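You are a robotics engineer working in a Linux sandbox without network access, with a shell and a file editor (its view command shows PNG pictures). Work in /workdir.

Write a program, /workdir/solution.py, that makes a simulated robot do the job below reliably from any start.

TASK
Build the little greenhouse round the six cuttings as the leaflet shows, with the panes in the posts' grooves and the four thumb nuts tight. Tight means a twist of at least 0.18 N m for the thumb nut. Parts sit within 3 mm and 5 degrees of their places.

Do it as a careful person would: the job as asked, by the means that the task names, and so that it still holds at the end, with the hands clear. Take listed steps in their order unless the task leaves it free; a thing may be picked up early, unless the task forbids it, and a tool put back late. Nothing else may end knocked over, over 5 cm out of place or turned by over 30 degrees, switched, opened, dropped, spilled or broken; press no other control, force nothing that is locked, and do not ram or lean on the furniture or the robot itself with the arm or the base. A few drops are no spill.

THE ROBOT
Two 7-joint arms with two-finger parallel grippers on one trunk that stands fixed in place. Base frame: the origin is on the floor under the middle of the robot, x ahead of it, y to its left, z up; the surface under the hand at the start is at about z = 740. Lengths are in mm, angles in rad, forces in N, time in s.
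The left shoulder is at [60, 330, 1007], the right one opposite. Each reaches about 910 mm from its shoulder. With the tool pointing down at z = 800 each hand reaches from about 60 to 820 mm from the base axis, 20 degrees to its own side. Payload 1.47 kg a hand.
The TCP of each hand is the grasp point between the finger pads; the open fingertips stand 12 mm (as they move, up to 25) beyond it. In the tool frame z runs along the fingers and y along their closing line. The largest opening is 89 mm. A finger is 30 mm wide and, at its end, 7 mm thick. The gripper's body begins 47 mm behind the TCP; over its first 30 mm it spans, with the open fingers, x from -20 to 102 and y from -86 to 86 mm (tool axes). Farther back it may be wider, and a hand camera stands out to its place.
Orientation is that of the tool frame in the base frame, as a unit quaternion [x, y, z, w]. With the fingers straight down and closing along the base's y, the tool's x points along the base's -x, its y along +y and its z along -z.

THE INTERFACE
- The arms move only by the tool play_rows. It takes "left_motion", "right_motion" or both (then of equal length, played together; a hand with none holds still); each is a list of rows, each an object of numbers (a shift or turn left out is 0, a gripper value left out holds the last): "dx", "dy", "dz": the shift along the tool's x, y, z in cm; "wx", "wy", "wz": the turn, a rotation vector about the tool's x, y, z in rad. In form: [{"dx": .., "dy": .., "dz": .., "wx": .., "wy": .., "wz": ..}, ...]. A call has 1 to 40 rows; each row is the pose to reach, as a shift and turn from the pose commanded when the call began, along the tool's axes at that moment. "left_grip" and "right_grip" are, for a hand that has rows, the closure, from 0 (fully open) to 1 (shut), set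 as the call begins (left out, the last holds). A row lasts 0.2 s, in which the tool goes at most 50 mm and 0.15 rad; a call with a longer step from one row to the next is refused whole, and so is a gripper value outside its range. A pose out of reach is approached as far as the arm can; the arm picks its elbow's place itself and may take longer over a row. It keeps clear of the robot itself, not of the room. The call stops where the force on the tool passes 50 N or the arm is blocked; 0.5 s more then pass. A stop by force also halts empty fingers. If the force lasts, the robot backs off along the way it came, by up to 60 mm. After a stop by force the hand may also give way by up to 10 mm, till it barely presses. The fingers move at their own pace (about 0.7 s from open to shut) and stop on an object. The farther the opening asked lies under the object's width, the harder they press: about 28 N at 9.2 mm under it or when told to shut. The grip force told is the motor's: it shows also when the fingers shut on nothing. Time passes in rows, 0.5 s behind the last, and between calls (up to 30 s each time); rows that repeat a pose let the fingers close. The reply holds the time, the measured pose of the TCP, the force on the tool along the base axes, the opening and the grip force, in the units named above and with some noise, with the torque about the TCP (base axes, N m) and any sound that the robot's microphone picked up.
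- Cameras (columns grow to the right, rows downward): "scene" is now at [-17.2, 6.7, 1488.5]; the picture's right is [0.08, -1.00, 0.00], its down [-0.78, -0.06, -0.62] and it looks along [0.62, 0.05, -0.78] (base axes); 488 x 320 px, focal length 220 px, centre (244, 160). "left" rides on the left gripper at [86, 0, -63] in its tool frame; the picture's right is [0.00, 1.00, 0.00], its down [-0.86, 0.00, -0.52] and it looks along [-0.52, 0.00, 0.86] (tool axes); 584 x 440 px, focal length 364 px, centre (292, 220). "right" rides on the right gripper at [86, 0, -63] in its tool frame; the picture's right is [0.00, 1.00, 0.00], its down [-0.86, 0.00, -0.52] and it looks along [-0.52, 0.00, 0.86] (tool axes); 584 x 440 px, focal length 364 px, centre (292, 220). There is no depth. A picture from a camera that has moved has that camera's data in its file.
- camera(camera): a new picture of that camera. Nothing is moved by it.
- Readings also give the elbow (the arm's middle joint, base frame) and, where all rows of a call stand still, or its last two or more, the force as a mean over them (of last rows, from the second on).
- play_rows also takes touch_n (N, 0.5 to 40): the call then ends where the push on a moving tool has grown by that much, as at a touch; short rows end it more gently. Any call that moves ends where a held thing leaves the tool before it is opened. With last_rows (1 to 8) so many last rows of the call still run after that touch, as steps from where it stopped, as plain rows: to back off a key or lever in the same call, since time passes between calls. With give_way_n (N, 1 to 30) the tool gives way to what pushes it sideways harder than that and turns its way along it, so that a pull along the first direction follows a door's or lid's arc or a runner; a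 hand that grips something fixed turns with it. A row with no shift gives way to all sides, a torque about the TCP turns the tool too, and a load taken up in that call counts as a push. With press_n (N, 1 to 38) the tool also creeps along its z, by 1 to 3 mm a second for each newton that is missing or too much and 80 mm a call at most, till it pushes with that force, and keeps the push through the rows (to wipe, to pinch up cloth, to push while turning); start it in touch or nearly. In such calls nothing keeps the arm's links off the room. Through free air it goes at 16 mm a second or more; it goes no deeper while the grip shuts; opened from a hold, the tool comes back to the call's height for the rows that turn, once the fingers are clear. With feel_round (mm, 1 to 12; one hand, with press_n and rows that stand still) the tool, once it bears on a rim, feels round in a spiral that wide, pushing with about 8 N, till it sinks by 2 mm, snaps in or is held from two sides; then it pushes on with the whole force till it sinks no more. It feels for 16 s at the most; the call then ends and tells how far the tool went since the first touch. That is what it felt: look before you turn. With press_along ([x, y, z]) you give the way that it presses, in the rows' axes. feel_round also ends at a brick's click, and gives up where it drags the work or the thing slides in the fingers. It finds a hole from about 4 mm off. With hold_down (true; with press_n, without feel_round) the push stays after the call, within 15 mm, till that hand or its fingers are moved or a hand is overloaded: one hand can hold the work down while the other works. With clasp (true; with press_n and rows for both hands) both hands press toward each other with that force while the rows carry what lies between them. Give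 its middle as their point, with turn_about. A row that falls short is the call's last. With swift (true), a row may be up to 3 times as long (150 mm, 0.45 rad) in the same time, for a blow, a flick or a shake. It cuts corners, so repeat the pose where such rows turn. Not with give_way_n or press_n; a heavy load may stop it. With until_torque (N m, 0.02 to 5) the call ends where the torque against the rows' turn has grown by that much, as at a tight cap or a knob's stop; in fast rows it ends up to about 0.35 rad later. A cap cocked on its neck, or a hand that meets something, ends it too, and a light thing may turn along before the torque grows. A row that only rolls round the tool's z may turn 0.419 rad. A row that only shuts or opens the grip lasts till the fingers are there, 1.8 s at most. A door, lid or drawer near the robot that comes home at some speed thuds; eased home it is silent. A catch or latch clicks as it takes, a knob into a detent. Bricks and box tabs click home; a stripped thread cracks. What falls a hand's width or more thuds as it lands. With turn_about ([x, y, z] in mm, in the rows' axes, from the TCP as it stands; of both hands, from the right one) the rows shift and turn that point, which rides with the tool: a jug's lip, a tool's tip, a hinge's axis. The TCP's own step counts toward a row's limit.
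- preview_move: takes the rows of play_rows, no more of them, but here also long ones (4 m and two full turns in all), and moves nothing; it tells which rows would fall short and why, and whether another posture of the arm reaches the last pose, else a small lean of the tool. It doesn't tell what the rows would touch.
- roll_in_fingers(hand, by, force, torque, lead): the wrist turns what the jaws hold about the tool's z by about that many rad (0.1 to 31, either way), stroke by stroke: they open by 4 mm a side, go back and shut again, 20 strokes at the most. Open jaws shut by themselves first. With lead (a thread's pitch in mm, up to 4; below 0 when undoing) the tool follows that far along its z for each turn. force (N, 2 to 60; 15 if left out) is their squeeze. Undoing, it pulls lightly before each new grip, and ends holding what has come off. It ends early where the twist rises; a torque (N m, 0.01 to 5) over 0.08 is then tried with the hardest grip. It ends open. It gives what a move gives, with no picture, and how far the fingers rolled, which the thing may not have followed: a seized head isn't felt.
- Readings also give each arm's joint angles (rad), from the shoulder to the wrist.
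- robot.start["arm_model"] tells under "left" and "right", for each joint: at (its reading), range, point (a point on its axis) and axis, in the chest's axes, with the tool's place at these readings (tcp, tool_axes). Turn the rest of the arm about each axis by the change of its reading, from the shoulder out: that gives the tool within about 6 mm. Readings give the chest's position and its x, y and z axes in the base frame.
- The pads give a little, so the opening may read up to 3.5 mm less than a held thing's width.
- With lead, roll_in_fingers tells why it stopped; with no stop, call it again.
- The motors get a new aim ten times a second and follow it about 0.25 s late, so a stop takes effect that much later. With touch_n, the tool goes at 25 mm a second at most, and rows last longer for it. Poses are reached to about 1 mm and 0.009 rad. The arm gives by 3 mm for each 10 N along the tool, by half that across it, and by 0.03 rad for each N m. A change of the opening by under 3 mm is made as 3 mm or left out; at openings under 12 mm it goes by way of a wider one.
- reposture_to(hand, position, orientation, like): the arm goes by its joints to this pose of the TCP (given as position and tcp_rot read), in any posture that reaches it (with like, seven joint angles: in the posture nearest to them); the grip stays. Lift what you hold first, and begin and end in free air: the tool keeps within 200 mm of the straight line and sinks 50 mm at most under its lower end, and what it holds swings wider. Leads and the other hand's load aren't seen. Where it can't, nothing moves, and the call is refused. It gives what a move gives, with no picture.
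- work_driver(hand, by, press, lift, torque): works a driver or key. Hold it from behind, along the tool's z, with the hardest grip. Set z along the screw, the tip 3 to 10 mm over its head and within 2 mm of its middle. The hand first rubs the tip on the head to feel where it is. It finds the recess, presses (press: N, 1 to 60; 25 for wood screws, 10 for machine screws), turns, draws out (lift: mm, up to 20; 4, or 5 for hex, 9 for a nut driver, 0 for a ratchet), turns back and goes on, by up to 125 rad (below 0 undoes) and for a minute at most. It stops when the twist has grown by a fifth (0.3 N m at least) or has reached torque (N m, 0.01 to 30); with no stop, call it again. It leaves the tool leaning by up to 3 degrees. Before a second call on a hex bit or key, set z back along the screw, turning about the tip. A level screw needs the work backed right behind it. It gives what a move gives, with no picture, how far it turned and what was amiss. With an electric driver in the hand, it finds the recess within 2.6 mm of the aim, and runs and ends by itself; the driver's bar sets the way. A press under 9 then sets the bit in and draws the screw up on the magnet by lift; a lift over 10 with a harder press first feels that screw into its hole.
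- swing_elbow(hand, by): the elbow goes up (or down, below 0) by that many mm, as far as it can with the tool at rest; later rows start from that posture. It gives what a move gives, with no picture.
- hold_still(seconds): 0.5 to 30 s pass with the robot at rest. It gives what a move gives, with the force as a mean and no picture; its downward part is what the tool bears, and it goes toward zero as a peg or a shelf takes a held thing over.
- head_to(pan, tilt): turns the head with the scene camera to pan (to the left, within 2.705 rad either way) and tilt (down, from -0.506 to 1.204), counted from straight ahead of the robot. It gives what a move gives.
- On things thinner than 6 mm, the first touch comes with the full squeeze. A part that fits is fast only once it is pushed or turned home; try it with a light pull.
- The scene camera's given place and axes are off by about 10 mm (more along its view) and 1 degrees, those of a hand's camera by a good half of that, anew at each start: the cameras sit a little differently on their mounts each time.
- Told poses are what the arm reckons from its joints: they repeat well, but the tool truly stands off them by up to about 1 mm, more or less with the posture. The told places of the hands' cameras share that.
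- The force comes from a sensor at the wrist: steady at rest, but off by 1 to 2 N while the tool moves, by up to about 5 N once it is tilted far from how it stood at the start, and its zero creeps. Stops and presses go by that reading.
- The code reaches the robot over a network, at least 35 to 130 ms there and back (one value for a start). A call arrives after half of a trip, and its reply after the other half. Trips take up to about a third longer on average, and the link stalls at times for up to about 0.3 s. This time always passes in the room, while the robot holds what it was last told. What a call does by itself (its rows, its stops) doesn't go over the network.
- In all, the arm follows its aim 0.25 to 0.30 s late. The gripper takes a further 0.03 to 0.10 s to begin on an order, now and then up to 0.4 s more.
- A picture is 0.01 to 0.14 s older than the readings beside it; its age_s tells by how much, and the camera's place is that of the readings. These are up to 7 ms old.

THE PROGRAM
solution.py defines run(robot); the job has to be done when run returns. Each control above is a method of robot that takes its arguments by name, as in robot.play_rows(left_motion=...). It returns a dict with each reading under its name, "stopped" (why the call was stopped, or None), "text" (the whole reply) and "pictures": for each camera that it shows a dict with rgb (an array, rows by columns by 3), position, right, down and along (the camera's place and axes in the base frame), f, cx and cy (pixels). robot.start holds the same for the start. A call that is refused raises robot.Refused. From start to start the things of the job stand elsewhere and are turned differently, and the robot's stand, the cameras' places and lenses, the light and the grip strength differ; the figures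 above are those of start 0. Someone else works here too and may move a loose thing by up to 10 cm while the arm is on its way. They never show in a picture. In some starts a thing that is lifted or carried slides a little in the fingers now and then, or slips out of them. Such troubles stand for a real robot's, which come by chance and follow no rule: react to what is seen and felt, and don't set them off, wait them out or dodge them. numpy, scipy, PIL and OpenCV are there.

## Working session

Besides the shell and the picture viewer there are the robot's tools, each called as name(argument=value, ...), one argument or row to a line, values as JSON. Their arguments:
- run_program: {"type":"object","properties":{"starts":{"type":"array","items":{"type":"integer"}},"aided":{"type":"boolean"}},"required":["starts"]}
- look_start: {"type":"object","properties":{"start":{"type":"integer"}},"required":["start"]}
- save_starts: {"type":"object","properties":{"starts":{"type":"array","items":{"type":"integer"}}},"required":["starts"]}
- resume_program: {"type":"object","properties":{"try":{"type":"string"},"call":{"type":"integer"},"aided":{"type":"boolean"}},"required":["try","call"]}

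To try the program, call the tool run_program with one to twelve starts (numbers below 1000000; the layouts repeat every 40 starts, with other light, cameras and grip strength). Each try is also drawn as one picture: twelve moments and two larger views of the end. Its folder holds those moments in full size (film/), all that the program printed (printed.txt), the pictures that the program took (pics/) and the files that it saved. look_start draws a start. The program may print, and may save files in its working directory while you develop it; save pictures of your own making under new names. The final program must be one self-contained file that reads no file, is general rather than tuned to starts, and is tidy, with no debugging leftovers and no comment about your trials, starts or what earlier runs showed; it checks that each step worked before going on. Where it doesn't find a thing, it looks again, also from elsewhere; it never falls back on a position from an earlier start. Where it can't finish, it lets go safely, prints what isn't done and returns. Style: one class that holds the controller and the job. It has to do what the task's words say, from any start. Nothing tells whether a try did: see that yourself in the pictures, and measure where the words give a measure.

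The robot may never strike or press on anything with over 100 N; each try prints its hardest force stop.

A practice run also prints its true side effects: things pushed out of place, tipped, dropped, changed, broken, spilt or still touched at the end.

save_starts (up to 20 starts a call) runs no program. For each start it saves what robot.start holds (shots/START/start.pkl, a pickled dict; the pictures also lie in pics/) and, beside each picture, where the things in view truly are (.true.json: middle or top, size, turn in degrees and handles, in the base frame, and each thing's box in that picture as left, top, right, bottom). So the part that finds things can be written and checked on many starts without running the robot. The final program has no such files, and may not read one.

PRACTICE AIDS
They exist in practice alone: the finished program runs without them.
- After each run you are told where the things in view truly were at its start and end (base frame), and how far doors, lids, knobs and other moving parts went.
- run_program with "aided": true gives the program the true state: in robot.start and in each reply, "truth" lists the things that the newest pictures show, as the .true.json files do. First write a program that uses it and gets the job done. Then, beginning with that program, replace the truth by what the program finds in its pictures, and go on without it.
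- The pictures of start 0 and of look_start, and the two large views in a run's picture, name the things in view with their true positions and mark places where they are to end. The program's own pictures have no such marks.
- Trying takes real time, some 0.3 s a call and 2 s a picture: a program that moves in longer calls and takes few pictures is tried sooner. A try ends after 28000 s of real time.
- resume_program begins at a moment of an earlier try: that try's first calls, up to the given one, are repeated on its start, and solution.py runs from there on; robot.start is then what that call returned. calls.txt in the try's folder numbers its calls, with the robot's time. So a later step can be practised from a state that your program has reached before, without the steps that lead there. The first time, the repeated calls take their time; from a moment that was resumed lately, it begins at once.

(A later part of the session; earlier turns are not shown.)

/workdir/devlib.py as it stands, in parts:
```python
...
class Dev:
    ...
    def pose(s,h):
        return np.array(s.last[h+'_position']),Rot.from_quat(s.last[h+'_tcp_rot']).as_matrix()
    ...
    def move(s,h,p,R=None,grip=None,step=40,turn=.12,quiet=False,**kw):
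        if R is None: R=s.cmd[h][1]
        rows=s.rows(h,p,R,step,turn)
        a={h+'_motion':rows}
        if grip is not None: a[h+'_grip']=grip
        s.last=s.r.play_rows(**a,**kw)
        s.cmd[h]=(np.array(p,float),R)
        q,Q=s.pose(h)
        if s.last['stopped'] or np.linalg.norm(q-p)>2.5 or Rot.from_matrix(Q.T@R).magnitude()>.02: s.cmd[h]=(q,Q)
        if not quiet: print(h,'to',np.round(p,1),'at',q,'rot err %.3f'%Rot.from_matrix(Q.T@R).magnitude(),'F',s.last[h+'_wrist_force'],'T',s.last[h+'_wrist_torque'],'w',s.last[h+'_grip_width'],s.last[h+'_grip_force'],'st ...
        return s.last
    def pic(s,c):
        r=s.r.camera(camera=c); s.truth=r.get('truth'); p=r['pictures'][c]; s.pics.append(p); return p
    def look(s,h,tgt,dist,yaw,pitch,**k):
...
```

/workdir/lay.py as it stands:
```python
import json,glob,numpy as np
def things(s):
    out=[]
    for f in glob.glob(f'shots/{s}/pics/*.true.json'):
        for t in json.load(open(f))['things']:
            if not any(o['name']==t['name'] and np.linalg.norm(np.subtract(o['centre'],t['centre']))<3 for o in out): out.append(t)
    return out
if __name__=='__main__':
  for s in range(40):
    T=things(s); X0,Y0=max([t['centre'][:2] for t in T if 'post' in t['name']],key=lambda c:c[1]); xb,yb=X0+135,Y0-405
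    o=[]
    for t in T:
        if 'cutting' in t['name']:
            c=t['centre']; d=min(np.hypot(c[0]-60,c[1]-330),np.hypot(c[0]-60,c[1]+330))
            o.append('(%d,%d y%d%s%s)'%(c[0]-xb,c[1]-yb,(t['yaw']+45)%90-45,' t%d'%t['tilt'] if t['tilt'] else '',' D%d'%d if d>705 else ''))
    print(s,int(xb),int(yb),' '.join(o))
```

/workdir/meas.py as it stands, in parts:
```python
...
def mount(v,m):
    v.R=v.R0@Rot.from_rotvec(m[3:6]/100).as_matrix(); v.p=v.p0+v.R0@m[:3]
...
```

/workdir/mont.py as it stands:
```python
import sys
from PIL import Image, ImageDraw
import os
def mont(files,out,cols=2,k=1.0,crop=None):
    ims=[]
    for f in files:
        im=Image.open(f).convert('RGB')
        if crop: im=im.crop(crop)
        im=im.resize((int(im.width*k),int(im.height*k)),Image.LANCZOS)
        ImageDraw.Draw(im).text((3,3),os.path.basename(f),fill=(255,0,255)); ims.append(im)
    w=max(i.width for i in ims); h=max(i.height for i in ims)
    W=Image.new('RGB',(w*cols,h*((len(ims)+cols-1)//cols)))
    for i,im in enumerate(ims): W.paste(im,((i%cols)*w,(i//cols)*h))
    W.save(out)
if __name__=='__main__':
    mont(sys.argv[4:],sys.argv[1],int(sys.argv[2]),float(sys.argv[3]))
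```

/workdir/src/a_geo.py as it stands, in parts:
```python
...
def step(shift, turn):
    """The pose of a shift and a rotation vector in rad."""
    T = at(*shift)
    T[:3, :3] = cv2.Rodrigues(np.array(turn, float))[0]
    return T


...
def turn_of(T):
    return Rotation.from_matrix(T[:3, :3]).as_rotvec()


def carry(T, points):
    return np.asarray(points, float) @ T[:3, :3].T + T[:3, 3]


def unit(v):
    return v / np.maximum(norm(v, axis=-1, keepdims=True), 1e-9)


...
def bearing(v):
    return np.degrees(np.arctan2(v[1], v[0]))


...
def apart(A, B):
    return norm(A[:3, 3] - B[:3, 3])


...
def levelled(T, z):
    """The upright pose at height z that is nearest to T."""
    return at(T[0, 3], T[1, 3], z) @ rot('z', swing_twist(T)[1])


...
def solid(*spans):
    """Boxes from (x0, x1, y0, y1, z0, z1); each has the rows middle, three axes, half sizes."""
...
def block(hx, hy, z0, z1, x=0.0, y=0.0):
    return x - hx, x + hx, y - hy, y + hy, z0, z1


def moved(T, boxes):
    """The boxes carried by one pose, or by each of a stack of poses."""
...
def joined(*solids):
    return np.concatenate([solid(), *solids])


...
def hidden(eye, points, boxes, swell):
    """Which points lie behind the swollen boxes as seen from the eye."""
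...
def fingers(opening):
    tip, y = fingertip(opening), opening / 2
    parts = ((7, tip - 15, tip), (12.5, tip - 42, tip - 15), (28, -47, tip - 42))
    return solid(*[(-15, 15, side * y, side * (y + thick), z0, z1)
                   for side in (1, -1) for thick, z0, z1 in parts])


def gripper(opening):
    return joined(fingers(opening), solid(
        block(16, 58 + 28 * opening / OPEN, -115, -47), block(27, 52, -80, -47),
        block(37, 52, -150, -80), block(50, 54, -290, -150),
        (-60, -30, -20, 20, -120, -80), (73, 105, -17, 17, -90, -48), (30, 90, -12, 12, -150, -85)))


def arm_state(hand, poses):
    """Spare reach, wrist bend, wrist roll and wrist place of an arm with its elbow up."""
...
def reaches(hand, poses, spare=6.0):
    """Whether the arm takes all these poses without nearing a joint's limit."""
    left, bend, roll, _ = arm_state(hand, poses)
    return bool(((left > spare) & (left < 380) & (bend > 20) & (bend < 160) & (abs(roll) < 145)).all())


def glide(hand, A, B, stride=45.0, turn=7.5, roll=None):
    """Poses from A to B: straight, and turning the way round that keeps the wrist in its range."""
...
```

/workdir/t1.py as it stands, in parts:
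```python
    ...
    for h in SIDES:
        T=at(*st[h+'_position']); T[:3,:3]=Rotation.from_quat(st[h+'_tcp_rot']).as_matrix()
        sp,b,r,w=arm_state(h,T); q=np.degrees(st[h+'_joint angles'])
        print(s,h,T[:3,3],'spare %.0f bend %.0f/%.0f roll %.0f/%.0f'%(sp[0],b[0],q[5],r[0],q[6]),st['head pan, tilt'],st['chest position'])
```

```bash
cd /workdir/src; cat > b_parts.py <<'E'

# ---------------------------------------------------------------- the parts

BOARD_Z, TABLE_Z = 749.0, 733.0
UP = np.array([0.0, 0.0, 1.0])
CORNERS = [(75, 103), (75, -103), (-75, 103), (-75, -103)]
POCKETS = [(x, y) for x in (31, -31) for y in (0, 58, -58)]
BASE_TOP, SEAT, ROD_TIP = 22.0, 16.0, 138.0


def edge(a, b, face, other, radius=0.0, spacing=4.0):
    """Samples of a straight edge: point, direction, the two faces' normals, radius of a round one."""
    a, b = np.array(a, float), np.array(b, float)
    count = max(1, round(norm(b - a) / spacing))
    t = (np.arange(count)[:, None] + 0.5) / count
    return np.c_[a + (b - a) * t, np.tile([*unit(b - a), *face, *other, radius], (count, 1))]


def outline(corners, z, face=UP, spacing=4.0, flare=0.0):
    """The edges round a level face; corners run anticlockwise round a solid, clockwise round a hole."""
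    rows = []
    for (xa, ya), (xb, yb) in zip(corners, np.roll(corners, -1, 0)):
        wall = unit(np.array([yb - ya, xa - xb, 0.0])) - flare * UP
        rows.append(edge((xa, ya, z), (xb, yb, z), face, wall, spacing=spacing))
    return np.vstack(rows)


def oblong(hx, hy, x=0.0, y=0.0):
    return np.array([(-hx, -hy), (hx, -hy), (hx, hy), (-hx, hy)]) + (x, y)


def ring(radius, count, x=0.0, y=0.0):
    """A polygon whose sides touch the circle."""
    angle = np.arange(count) * 2 * np.pi / count
    return np.c_[np.cos(angle), np.sin(angle)] * radius / np.cos(np.pi / count) + (x, y)


def rounded(half, radius):
    angle = np.radians([0, 30, 60, 90])
    quarter = (half - radius) * (1 + 1j) + radius * np.exp(1j * angle)
    whole = np.concatenate([quarter * 1j ** k for k in range(4)])
    return np.c_[whole.real, whole.imag]


def flanks(a, b, radius, spacing, face=(0, 0, 0), other=(0, 0, 0)):
    """Both outlines of a round bar from a to b."""
    return np.vstack([edge(a, b, face, other, side * radius, spacing) for side in (1, -1)])


def uprights(hx, hy, z0, z1, spacing):
    return np.vstack([edge((sx * hx, sy * hy, z0), (sx * hx, sy * hy, z1), (sx, 0, 0), (0, sy, 0), spacing=spacing)
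                      for sx in (1, -1) for sy in (1, -1)])


def base_edges():
    rows = [outline(oblong(96, 124), BASE_TOP, spacing=5)]
    rows += [outline(oblong(20.4, 20.4, x, y)[::-1], BASE_TOP, spacing=8) for x, y in POCKETS]
    for x, y in CORNERS:
        rows.append(outline(oblong(12.7, 12.7, x, y)[::-1], BASE_TOP, spacing=8))
        rows.append(flanks((x, y, BASE_TOP + 10), (x, y, ROD_TIP - 2), 3.0, 8))
    return np.vstack(rows)


def post_edges():
    top = [(-12, -12), (12, -12), (12, -2.4), (6.5, -2.4), (6.5, 2.4), (12, 2.4), (12, 12),
           (2.4, 12), (2.4, 6.5), (-2.4, 6.5), (-2.4, 12), (-12, 12)]
    rows = [outline(top, 100, spacing=2.5), outline(ring(3.75, 10)[::-1], 100),
            outline(oblong(12, 12), 0, -UP), uprights(12, 12, 2, 98, 8)]
    for lip in (2.4, -2.4):
        rows.append(edge((12, lip, 2), (12, lip, 98), (1, 0, 0), (1, 0, 0), spacing=12))
        rows.append(edge((lip, 12, 2), (lip, 12, 98), (0, 1, 0), (0, 1, 0), spacing=12))
    return np.vstack(rows)


def pot_edges():
    rows = [outline(rounded(23, 5), 42, spacing=3), outline(rounded(20.5, 3)[::-1], 42, spacing=4),
            outline(rounded(18, 4), 0, -UP, flare=0.12)]
    for sx, sy in itertools.product((1, -1), repeat=2):
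        rows.append(edge((sx * 17, sy * 17, 3), (sx * 21, sy * 21, 38), (sx, 0, -0.12), (0, sy, -0.12)))
    return np.vstack(rows)


def pane_edges(half):
    return np.vstack([outline(oblong(half - 2, 1.5), 94, spacing=6), uprights(half, 1.5, 4, 90, 8)])


def roof_edges():
    rows = [outline(oblong(90, 118), 10, spacing=6), outline(oblong(34, 8), 32, spacing=5)]
    rows += [outline(oblong(60, 38.2, 0, y)[::-1], 10, spacing=7) for y in (49, -49)]
    rows += [outline(ring(4.1, 10, x, y)[::-1], 10) for x, y in CORNERS]
    return np.vstack(rows)


def nut_edges():
    return np.vstack([outline(ring(13.2, 24), 13), outline(ring(3.1, 10)[::-1], 13),
                      outline(ring(13.2, 24), 3, -UP), flanks((0, 0, 3), (0, 0, 13), 13.2, 3.5)])


def kind(name, edges, boxes, turns):
    """A sort of part: its edges, its solid and the turns about z that leave it the same."""
    return SimpleNamespace(name=name, edges=edges, solid=solid(*boxes), turns=turns)


BASE = kind('base', base_edges(), [block(96, 124, 0, BASE_TOP)]
            + [block(3, 3, BASE_TOP, ROD_TIP, x, y) for x, y in CORNERS], (0, 180))
POT = kind('cutting', pot_edges(), [block(20, 20, 0, 22), block(23, 23, 22, 42), block(17, 17, 42, 84)],
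           (0, 90, 180, 270))
POST = kind('post', post_edges(), [block(12, 12, 0, 100)], (0,))
SHORT_PANE = kind('short pane', pane_edges(67.5), [block(67.5, 1.5, 0, 94)], (0, 180))
LONG_PANE = kind('long pane', pane_edges(95.5), [block(95.5, 1.5, 0, 94)], (0, 180))
ROOF = kind('roof', roof_edges(), [block(90, 118, 0, 10), block(34, 8, 10, 32)], (0, 180))
NUT = kind('nut', nut_edges(), [block(12.5, 12.5, 0, 13)], tuple(range(0, 360, 30)))
PANES = (SHORT_PANE, LONG_PANE)

E
cat > c_sight.py <<'E'

# ---------------------------------------------------------------- pictures

def make_view(picture, mount, fingers_seen):
    """A picture with its camera's pose, its gradients and the fingers that stand in it."""
    told = at(*picture['position'])
    axes = np.array([picture['right'], picture['down'], picture['along']]).T
    told[:3, :3] = Rotation.from_matrix(axes).as_matrix()
    image = cv2.GaussianBlur(np.asarray(picture['rgb'], np.float32), (0, 0), 0.7)
    return SimpleNamespace(image=image, told=told, pose=told @ mount, f=float(picture['f']), fingers=fingers_seen,
                           centre=np.array([picture['cx'], picture['cy']]) - 0.5, slopes=slopes(image))


def slopes(image):
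    return [cv2.Sobel(image, cv2.CV_32F, dx, 1 - dx, scale=0.125) for dx in (1, 0)]


def project(view, points):
    """Pixels and depths of points."""
    q = (points - view.pose[:3, 3]) @ view.pose[:3, :3]
    depth = np.maximum(q[..., 2], 1.0)
    return q[..., :2] / depth[..., None] * view.f + view.centre, depth


def in_frame(view, pixels, border=3):
    return ((pixels > border) & (pixels < np.array(view.image.shape[1::-1]) - 1 - border)).all(-1)


def sample(image, pixels):
    pixels = np.asarray(pixels, np.float32)
    return cv2.remap(image, pixels[..., 0], pixels[..., 1], cv2.INTER_LINEAR)


def facing(eye, edges, T):
    """Places and directions of edge samples, and which of them are turned toward the eye."""
    points, along = carry(T, edges[:, :3]), edges[:, 3:6] @ T[:3, :3].T
    sight = unit(eye - points)
    points = points + edges[:, 12:] * unit(np.cross(along, sight))
    local = sight @ T[:3, :3]
    lit = np.maximum(dot(edges[:, 6:9], local), dot(edges[:, 9:12], local)) > 0.03
    return points, along, (lit | (edges[:, 12] != 0)) & (abs(dot(along, sight)) < 0.99)


def find_edges(view, edges, T, blockers, reach):
    """For the edge samples in sight: where the picture has edges within reach px across them."""
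    eye = view.pose[:3, 3]
    points, along, shown = facing(eye, edges, T)
    pixels, depth = project(view, points)
    shown &= in_frame(view, pixels) & (depth > 25)
    shown[shown] = ~hidden(eye, points[shown], joined(blockers, view.fingers), 1.2)
    if not shown.any():
        return None
    points, pixels = points[shown], pixels[shown]
    along = unit(project(view, points + 0.1 * along[shown])[0] - pixels)
    across = along[:, ::-1] * (-1, 1)
    offsets = np.arange(-reach - 0.5, reach + 0.6, 0.5)
    grid = pixels[:, None] + across[:, None] * offsets[:, None]
    gx, gy = (sum(sample(g, grid + k * along[:, None]) for k in (-1, 0, 1)) / 3 for g in view.slopes)
    steep, slant = (norm(gx * d[:, None, :1] + gy * d[:, None, 1:], axis=2) for d in (across, along))
    a, b, c = steep[:, :-2], steep[:, 1:-1], steep[:, 2:]
    peak = (b > a) & (b >= c) & (b > 2.0) & (b > 1.5 * slant[:, 1:-1])
    where = offsets[1:-1] + 0.25 * (a - c) / np.minimum(a - 2 * b + c, -1e-6)
    return SimpleNamespace(view=view, local=carry(inv(T), points), across=across,
                           found=dot(pixels, across)[:, None] + where, strength=peak * b / (b + 5.0))


def fit(views, edges, T, slack, blockers, reaches_px=(8, 5, 3, 2), prior=None):
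    """The pose near T at which the edges lie on the pictures' edges, and the share of them that do.

    slack is how far the pose may be from the prior, along (mm) and about (degrees) its own axes.
    """
    prior = T if prior is None else prior
    stiffness = np.diag(1 / (np.array(slack) * np.repeat([1, np.pi / 180], 3)) ** 2)
    hits = total = 0
    for reach in reaches_px:
        sights = [s for s in (find_edges(view, edges, T, blockers, reach) for view in views) if s]
        for scale in np.linspace(0.5, 0.25, 4) * reach:
            off = inv(prior) @ T
            normal, pull = stiffness.copy(), stiffness @ np.r_[off[:3, 3], turn_of(off)]
            hits = total = 0
            for s in sights:
                pixels, depth = project(s.view, carry(T, s.local))
                misses = dot(pixels, s.across)[:, None] - s.found
                weights = s.strength / (1 + (misses / scale) ** 2) ** 2
                best = np.arange(len(misses)), weights.argmax(1)
                miss, weight = misses[best], weights[best]
                rate = np.c_[s.across * s.view.f, -dot(s.across, pixels - s.view.centre)] / depth[:, None]
                rate = rate @ s.view.pose[:3, :3].T @ T[:3, :3]
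                rate = np.c_[rate, np.cross(s.local, rate)]
                normal += rate.T @ (rate * weight[:, None])
                pull += rate.T @ (weight * miss)
                hits += (s.strength[best] * (abs(miss) < 1.0)).sum()
                total += len(miss)
            change = -np.linalg.solve(normal, pull)
            T = T @ step(change[:3], change[3:])
    return T, hits / max(total, 20)


def chroma(image):
    """Log ratios of red to green and of green to blue."""
    logs = np.log(image + 8.0)
    return logs[..., 0] - logs[..., 1], logs[..., 1] - logs[..., 2]


def plan_view(view, image, corner, size, pitch):
    """The image laid on a level plane: row i and column j lie at corner + pitch * (i, j, 0)."""
    camera = np.array([[view.f, 0, view.centre[0]], [0, view.f, view.centre[1]], [0, 0, 1]])
    plane = np.array([[0, pitch, 0], [pitch, 0, 0], corner - view.pose[:3, 3]]).T
    return cv2.warpPerspective(image, camera @ view.pose[:3, :3].T @ plane, (int(size[1]), int(size[0])),
                               flags=cv2.INTER_LINEAR | cv2.WARP_INVERSE_MAP)


def clear_mask(view):
    """1 where the picture isn't covered by the hand's own fingers."""
    mask = np.ones(view.image.shape[:2], np.float32)
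    signs = np.array(list(itertools.product((1, -1), repeat=3)))
    for box in view.fingers:
        pixels = project(view, box[0] + (signs * (box[4] + 2)) @ box[1:4])[0]
        cv2.fillConvexPoly(mask, cv2.convexHull(np.clip(pixels, -5000, 5000).astype(np.int32)), 0)
    return mask


def match_top(views, edges, z, low, high, turns, pitch):
    """How well the level edges fit at each place between low and high, and at which turn."""
    size = np.ceil((np.array(high) - low) / pitch)
    corner = np.array([*low, z])
    field, cover = 0, 0
    for view in views:
        gx, gy = slopes(plan_view(view, view.image, corner, size, pitch))
        seen = cv2.erode(plan_view(view, clear_mask(view), corner, size, pitch), np.ones((5, 5))) > 0.99
        field = field + seen * ((gy + 1j * gx) ** 2).sum(2) / ((gx ** 2 + gy ** 2).sum(2) + 60)
        cover = cover + seen
    field = field / np.maximum(cover, min(len(views), 2))
    field = [cv2.GaussianBlur(part.astype(np.float32), (0, 0), 0.8) for part in (field.real, field.imag)]
    points, along = edges[:, 0] + 1j * edges[:, 1], edges[:, 3] + 1j * edges[:, 4]
    half = int(abs(points).max() / pitch) + 2
    scores = []
    for turn in np.exp(1j * np.radians(turns)):
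        kernel = np.zeros((2 * half + 1,) * 2, complex)
        cells = np.round(points * turn / pitch)
        np.add.at(kernel, (cells.real.astype(int) + half, cells.imag.astype(int) + half), -(along * turn) ** 2)
        scores.append(sum(cv2.filter2D(f, -1, k / len(points), borderType=cv2.BORDER_CONSTANT)
                          for f, k in zip(field, (kernel.real, kernel.imag))))
    return np.max(scores, 0), np.array(turns)[np.argmax(scores, 0)]


def peaks(score, count, radius):
    """The highest cells of a map that lie at least radius cells apart."""
    score = score.astype(np.float32)
    for _ in range(count):
        i, j = np.unravel_index(score.argmax(), score.shape)
        if score[i, j] <= 0:
            return
        yield i, j
        cv2.circle(score, (int(j), int(i)), int(radius), 0, -1)


def top_guesses(views, sort, height, low, high, turns, pitch, count, radius):
    """Upright poses on the board at which the part's level edges at that height show best."""
    edges = sort.edges[(sort.edges[:, 2] == height) & (sort.edges[:, 5] == 0)]
    score, turn = match_top(views, edges, BOARD_Z + height, low, high, turns, pitch)
    return [at(low[0] + i * pitch, low[1] + j * pitch, BOARD_Z) @ rot('z', turn[i, j])
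            for i, j in peaks(score, count, radius / pitch)]


def spot_base(view):
    """The base's rough place in the scene picture: a wooden oblong with the blue board round it."""
    corner, pitch = np.array([300.0, -600.0, BOARD_Z + 12]), 4.0
    warm = sum(chroma(view.image))
    wood, blue = (plan_view(view, mask.astype(np.float32), corner, (175, 300), pitch)
                  for mask in (warm > 0.35, warm < 0.0))
    inner, outer = (62, 48), (82, 68)
    share = np.prod(inner) / np.prod(outer)
    border = (cv2.blur(blue, outer) - share * cv2.blur(blue, inner)) / (1 - share)
    score = cv2.blur(wood, inner) * border
    i, j = np.unravel_index(score.argmax(), score.shape)
    return at(corner[0] + i * pitch, corner[1] + j * pitch, BOARD_Z), score[i, j]


def solve_mount(views, sightings):
    """The camera's offset on its mount, and the base's pose, that make all sightings of it agree."""
    marks = np.array([(x, y, z) for x, y in CORNERS for z in (BASE_TOP, 80)])
    in_camera = [carry(inv(view.pose) @ T, marks) for view, T in zip(views, sightings)]
    first = levelled(sightings[0], BOARD_Z)
    slack = np.array([6, 6, 6, 0.012, 0.012, 0.012, 100, 100, 0.5, 0.002, 0.002, 1])

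    def misses(x):
        places = carry(first @ step(x[6:9], x[9:]), marks)
        apart_mm = [carry(view.told @ step(x[:3], x[3:6]), q) - places for view, q in zip(views, in_camera)]
        return np.r_[np.ravel(apart_mm) / 1.5, x / slack]

    best = least_squares(misses, np.zeros(12), x_scale=slack, loss='soft_l1')
    return step(best.x[:3], best.x[3:6]), first @ step(best.x[6:9], best.x[9:]), 1.5 * best.fun[:-12].std()

E
cat > e_job.py <<'E'

# ---------------------------------------------------------------- the controller and the job

class Greenhouse:
    """Moves the arms, keeps track of the parts and builds the greenhouse."""

    def __init__(self, robot):
        self.robot = robot
        self.now = robot.start
        self.lens = {hand: inv(self.tcp(hand)) @ make_view(robot.start['pictures'][hand], at(), solid()).told
                     for hand in SIDES}
        self.mount = {hand: at() for hand in SIDES}
        self.opening = {hand: OPEN for hand in SIDES}
        self.held = {hand: None for hand in SIDES}
        self.base = None
        self.parts = []
        self.fixtures = solid((250, 1200, -1500, 1500, 0, 955))
        self.random = np.random.default_rng(0)

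    # ------------------------------------------------------------ moving

    def tcp(self, hand):
        T = at(*self.now[hand + '_position'])
        T[:3, :3] = Rotation.from_quat(self.now[hand + '_tcp_rot']).as_matrix()
        return T

    def roll(self, hand):
        return SIDES[hand] * np.degrees(self.now[hand + '_joint angles'][6])

    def play(self, hand, poses, opening=None, **options):
        """Takes the tool through the poses; returns why it was stopped, or None."""
        if opening is not None:
            self.opening[hand] = opening
            options[hand + '_grip'] = float(np.clip(1 - opening / OPEN, 0, 1))
        poses = list(poses)
        while poses:
            back, rows = inv(self.tcp(hand)), []
            while poses and len(rows) < 40 and (not rows or norm(turn_of(back @ poses[0])) < 2.6):
                T = back @ poses.pop(0)
                rows.append(dict(zip(('dx', 'dy', 'dz', 'wx', 'wy', 'wz'), np.r_[T[:3, 3] / 10, turn_of(T)].tolist())))
            self.now = self.robot.play_rows(**{hand + '_motion': rows}, **options)
            if self.now['stopped']:
                return self.now['stopped']
        return None

    def slide(self, hand, T, stride=45.0, **options):
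        return self.play(hand, glide(hand, self.tcp(hand), T, stride, roll=self.roll(hand)), **options)

    def obstacles(self, *but):
        """Everything that stands in the room, apart from the parts named and those in a hand."""
        but = but + tuple(self.held.values())
        return joined(self.fixtures, *[moved(part.pose, part.kind.solid) for part in self.parts
                                       if not any(part is other for other in but)])

    def body(self, hand):
        """The gripper with what it holds, in the tool's frame."""
        part = self.held[hand]
        if part is None:
            return gripper(self.opening[hand])
        return joined(gripper(part.width), moved(part.in_hand, part.kind.solid))

    def route(self, hand, goal):
        """Poses that lead to the goal within reach and clear of everything, or None."""
        start, body, things = self.tcp(hand), self.body(hand), self.obstacles()
        margin = min(12.0, 0.7 * min(gap(moved(T, body), things) for T in (start, goal)))

        def raised(T, height, inward):
            toward = unit((SHOULDERS[hand] - T[:3, 3]) * (1, 1, 0))
            T = at(*(inward * toward + max(0, height - T[2, 3]) * UP)) @ T
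            for _ in range(12):
                if arm_state(hand, T)[0][0] < 10:
                    T = at(*(10 * toward)) @ T
            return T

        def ways():
            yield []
            for height in (880, 940, 1000, 1060, 1120):
                yield [raised(start, height, 0), raised(goal, height, 0)]
            for _ in range(60):
                height = self.random.uniform(900, 1130)
                yield [raised(T, height - self.random.uniform(0, 60), self.random.uniform(0, 120)) for T in (start, goal)]

        for way in ways():
            stations = [start, *way, goal]
            legs = [(A, B, self.roll(hand) if apart(A, start) < 150 and A is not goal and i < 2 else None)
                    for i, (A, B) in enumerate(zip(stations, stations[1:])) if not np.allclose(A, B)]
            fine = np.concatenate([[goal]] + [glide(hand, A, B, 10, 3, roll) for A, B, roll in legs])
            spare, bend, _, _ = arm_state(hand, fine)
            if spare.min() > 2 and bend.min() > 15 and gap(moved(fine, body), things) >= margin:
                return [T for A, B, roll in legs for T in glide(hand, A, B, roll=roll)]
        return None

    def travel(self, hand, goal, opening=None):
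        """Takes the tool to the goal round whatever is in the way; tells whether it got there."""
        if opening is not None:
            self.opening[hand] = opening
        poses = self.route(hand, goal)
        if poses is None:
            return False
        self.play(hand, poses, opening)
        return apart(self.tcp(hand), goal) < 10 and norm(turn_of(inv(goal) @ self.tcp(hand))) < 0.06

    def rest(self, hand):
        """Puts the hand aside, out of the other's way and of the scene camera's view."""
        home = at(330, 500 * SIDES[hand], 1080) @ DOWN
        if apart(self.tcp(hand), home) > 20:
            self.travel(hand, home)

    # ------------------------------------------------------------ looking

    def snap(self, hand):
        picture = self.robot.camera(camera=hand)['pictures'][hand]
        return make_view(picture, self.mount[hand], moved(self.tcp(hand), fingers(self.now[hand + '_grip_width'])))

    def vantage(self, hand, point, distance, turn=0.0, tilts=(0, 10, 20, 30, 40)):
        """The tool's pose from which its camera looks most nearly straight down on the point."""
        toward = at(*point) @ rot('z', bearing(point - SHOULDERS[hand]))
        for tilt in tilts:
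            T = toward @ rot('y', -tilt) @ rot('z', turn) @ at(z=distance) @ NADIR @ inv(self.lens[hand])
            if reaches(hand, T, 12) and gap(moved(T, self.body(hand)), self.obstacles()) > 12:
                return T
        return None

    def look(self, hand, point, distance, turn=0.0, tilts=(0, 10, 20, 30, 40)):
        """A picture of the point, or None if the hand can't get to see it."""
        T = self.vantage(hand, np.array(point, float), distance, turn, tilts)
        return self.snap(hand) if T is not None and self.travel(hand, T) else None

E
cd /workdir; cat > build.sh <<'E'
#!/bin/bash
cd /workdir; cat src/[a-z]_*.py > gh.py
E
chmod +x build.sh; ./build.sh
cat > solution.py <<'E'
import sys,pickle,time; sys.path.insert(0,'/workdir')
from gh import *
def run(robot):
    g=Greenhouse(robot); rec=[]; truth=[]
    def snap(h,tag):
        r=robot.camera(camera=h); rec.append(dict(tag=tag,hand=h,pic=r['pictures'][h],tcp=g.tcp(h) if h!='scene' else None,w=g.now.get(h+'_grip_width'),q=g.now.get(h+'_joint angles')))
        for t in r.get('truth') or []:
            if not any(o['name']==t['name'] and norm(np.subtract(o['centre'],t['centre']))<3 for o in truth): truth.append(t)
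    for h in SIDES: g.rest(h)
    g.now=robot.head_to(pan=0,tilt=.85)
    snap('scene','scene')
    B,sc=spot_base(make_view(rec[-1]['pic'],at(),solid())); c=B[:3,3]; print('base',c,sc)
    for h,s in SIDES.items():
        plan=[('cal',c+(0,0,22),400,t) for t in (0,-100,-50,50,100)]
        plan+=[('sur',c+(dx,s*dy,0),400,0) for dx,dy in ((-110,30),(-110,220),(-110,420),(70,420),(70,220))]
        for tag,p,d,t in plan:
            T=g.vantage(h,p,d,t)
            if T is None or not g.travel(h,T): print('fail',h,tag,t,T is None,g.now['text'][:200]); continue
            snap(h,tag)
        g.rest(h)
    pickle.dump(dict(rec=rec,truth=truth),open('data.pkl','wb')); print(len(truth),g.now['clock'])
E
```

```text
(no output)
```

run_program(
  starts=[0,18],
  aided=true,
)

```text
start 0: the program ran to its end; ended at 77 s after 48 calls; force stops 0; side effects: none; picture: runs/011_start0/film.png
truly, at the start (base frame, mm): cocoon cutting middle [448.0, -222.0, 791.0], turned -71.0 degrees; cocoon cutting middle [605.0, -443.0, 773.0], turned -92.0 degrees; cocoon cutting middle [647.0, -115.0, 791.0], turned -80.0 degrees; cocoon cutting middle [451.0, -321.0, 791.0], turned -171.0 degrees; cocoon cutting middle [535.0, -281.0, 791.0], turned 105.0 degrees; cocoon cutting middle [782.0, -262.0, 791.0], turned -102.0 degrees; corner post middle [480.0, 470.0, 799.0], turned 0.0 degrees; corner post middle [480.0, 408.0, 799.0], turned -180.0 degrees; corner post middle [480.0, 346.0, 799.0], turned -90.0 degrees; corner post middle [480.0, 284.0, 799.0], turned 90.0 degrees; long pane middle [735.0, -235.0, 796.0], turned -90.0 degrees; long pane middle [690.0, -235.0, 796.0], turned -90.0 degrees; short pane middle [645.0, -235.0, 796.0],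 turned -90.0 degrees; short pane middle [600.0, -235.0, 796.0], turned -90.0 degrees; greenhouse roof middle [645.0, 451.0, 765.0], turned -118.0 degrees; thumb nut middle [402.0, 78.0, 751.0], turned 154.0 degrees
truly, at the end (base frame, mm): cocoon cutting middle [448.0, -222.0, 791.0], turned -71.0 degrees; cocoon cutting middle [605.0, -443.0, 773.0], turned -92.0 degrees; cocoon cutting middle [647.0, -115.0, 791.0], turned -80.0 degrees; cocoon cutting middle [451.0, -321.0, 791.0], turned -171.0 degrees; cocoon cutting middle [535.0, -281.0, 791.0], turned 105.0 degrees; cocoon cutting middle [782.0, -262.0, 791.0], turned -102.0 degrees; corner post middle [480.0, 470.0, 799.0], turned 0.0 degrees; corner post middle [480.0, 408.0, 799.0], turned -180.0 degrees; corner post middle [480.0, 346.0, 799.0], turned -90.0 degrees; corner post middle [480.0, 284.0, 799.0], turned 90.0 degrees; long pane middle [735.0, -235.0, 796.0], turned -90.0 degrees; long pane middle [690.0, -235.0, 796.0], turned -90.0 degrees; short pane middle [645.0, -235.0, 796.0], turned -90.0 degrees; short pane middle [600.0, -235.0, 796.0], turned -90.0 degrees; greenhouse roof middle [645.0, 451.0, 765.0], turned -118.0 degrees; thumb nut middle [402.0, 78.0, 751.0], turned 154.0 degrees
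base [612.  72. 749.] 0.7280839832241708
16 77.3

start 18: the program ran to its end; ended at 81 s after 48 calls; force stops 0; side effects: none; picture: runs/011_start18/film.png
truly, at the start (base frame, mm): cocoon cutting middle [595.0, -128.0, 791.0], turned -114.0 degrees; cocoon cutting middle [557.0, 28.0, 791.0], turned -146.0 degrees; cocoon cutting middle [535.0, -371.0, 791.0], turned -71.0 degrees; cocoon cutting middle [640.0, -431.0, 763.0], turned -85.0 degrees; cocoon cutting middle [732.0, -347.0, 791.0], turned -60.0 degrees; cocoon cutting middle [892.0, -316.0, 791.0], turned 145.0 degrees; corner post middle [580.0, 470.0, 799.0], turned 0.0 degrees; corner post middle [580.0, 408.0, 799.0], turned -180.0 degrees; corner post middle [580.0, 346.0, 799.0], turned -90.0 degrees; corner post middle [580.0, 284.0, 799.0], turned 90.0 degrees; long pane middle [835.0, -235.0, 796.0], turned -90.0 degrees; long pane middle [790.0, -235.0, 796.0], turned -90.0 degrees; short pane middle [745.0, -235.0, 796.0], turned -90.0 degrees; short pane middle [700.0, -235.0, 796.0], turned -90.0 degrees; greenhouse roof middle [766.0, 437.0, 765.0], turned -58.0 degrees; thumb nut middle [680.0, 218.0, 755.0], turned 174.0 degrees
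truly, at the end (base frame, mm): cocoon cutting middle [595.0, -128.0, 791.0], turned -114.0 degrees; cocoon cutting middle [557.0, 28.0, 791.0], turned -146.0 degrees; cocoon cutting middle [535.0, -371.0, 791.0], turned -71.0 degrees; cocoon cutting middle [640.0, -431.0, 763.0], turned -85.0 degrees; cocoon cutting middle [732.0, -347.0, 791.0], turned -60.0 degrees; cocoon cutting middle [892.0, -316.0, 791.0], turned 145.0 degrees; corner post middle [580.0, 470.0, 799.0], turned 0.0 degrees; corner post middle [580.0, 408.0, 799.0], turned -180.0 degrees; corner post middle [580.0, 346.0, 799.0], turned -90.0 degrees; corner post middle [580.0, 284.0, 799.0], turned 90.0 degrees; long pane middle [835.0, -235.0, 796.0], turned -90.0 degrees; long pane middle [790.0, -235.0, 796.0], turned -90.0 degrees; short pane middle [745.0, -235.0, 796.0], turned -90.0 degrees; short pane middle [700.0, -235.0, 796.0], turned -90.0 degrees; greenhouse roof middle [766.0, 437.0, 765.0], turned -58.0 degrees; thumb nut middle [680.0, 218.0, 755.0], turned 174.0 degrees
base [684.  68. 749.] 0.6805570835750554
16 80.9
```

```bash
cd /workdir; P=runs/011_start18/pics; python3 mont.py v/a.png 5 0.66 $(ls $P/*.png | tail -n +4 | grep -v scene)
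```

```text
(no output)
```

View /workdir/v/a.png

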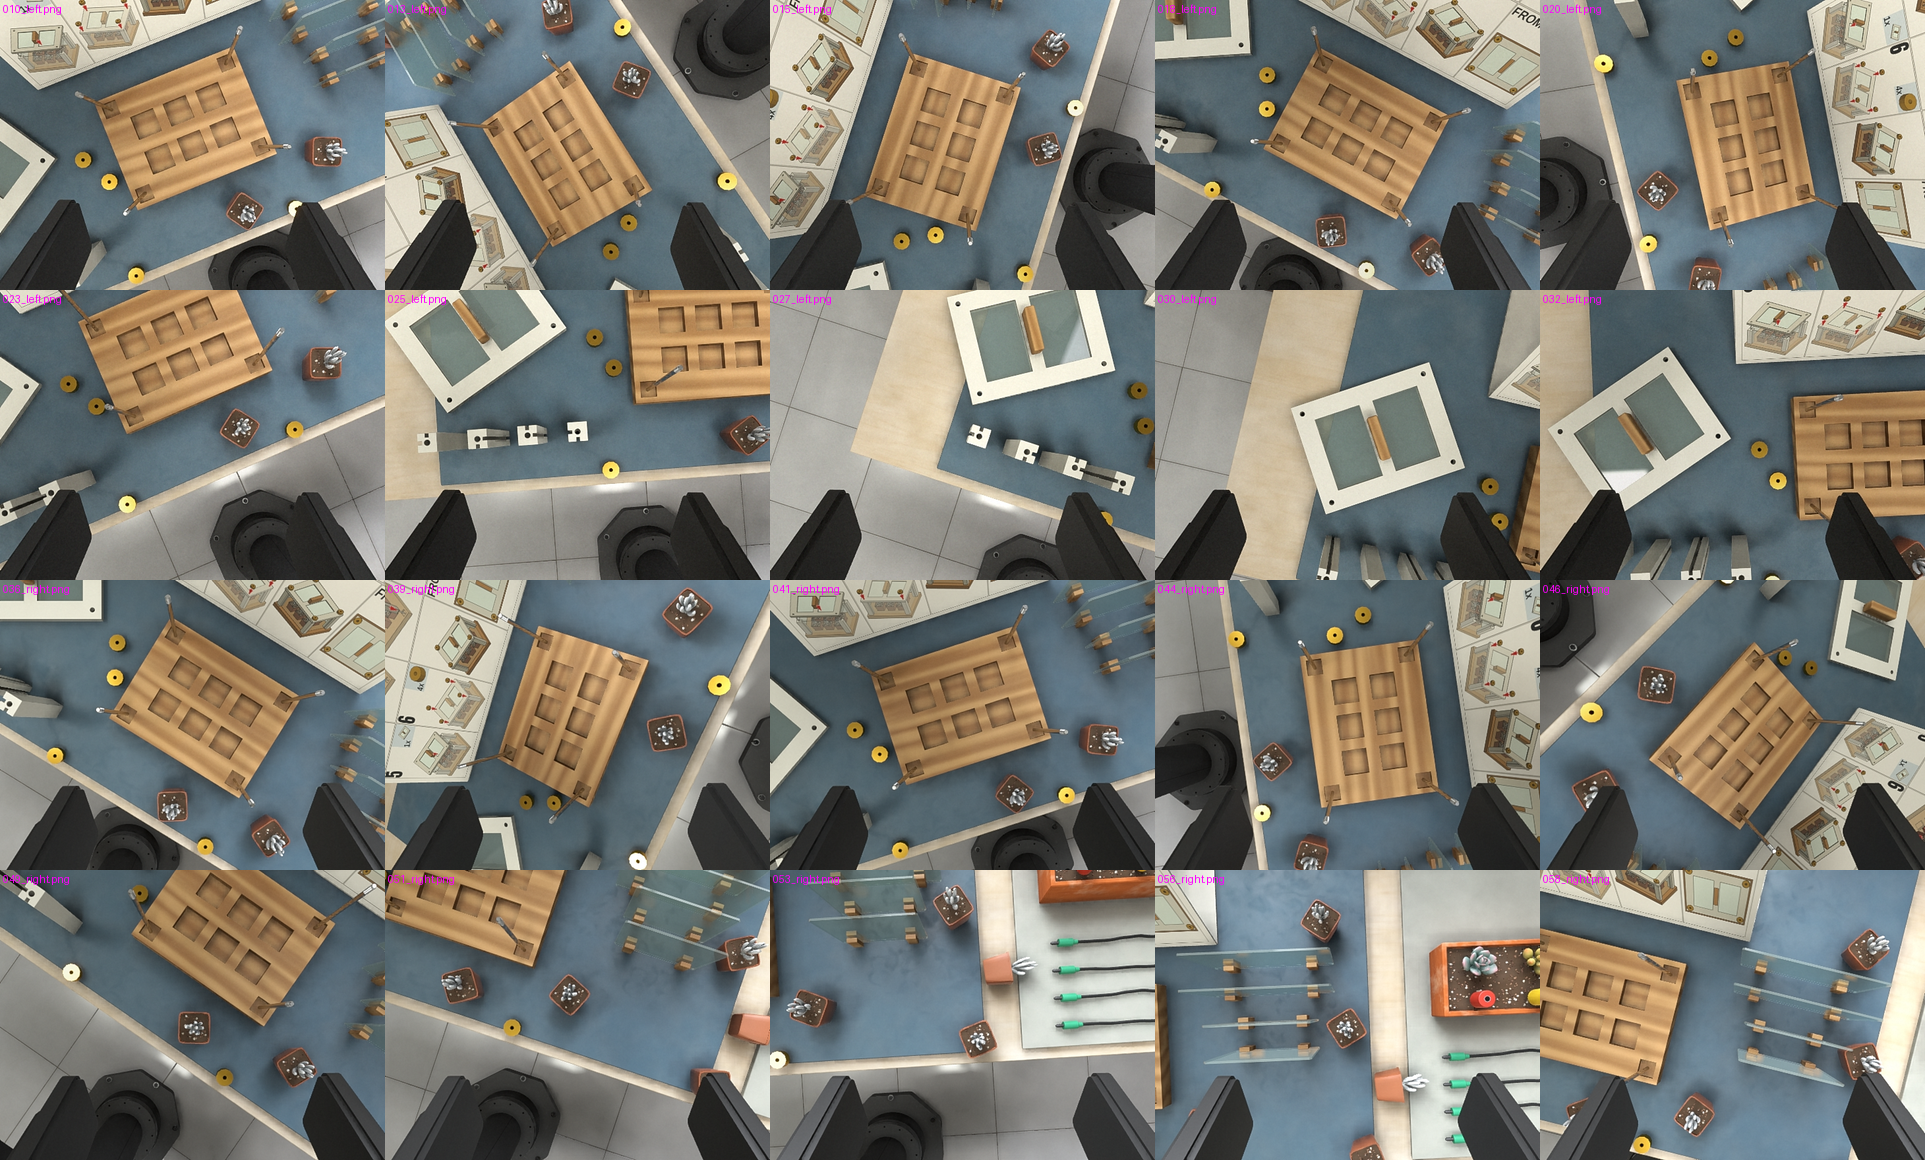

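```bash
cd /workdir; sed -i 's/((-110,30),(-110,220),(-110,420),(70,420),(70,220))/((-110,40),(-90,230),(-90,430),(110,430),(110,230))/' solution.py
```

```text
(no output)
```

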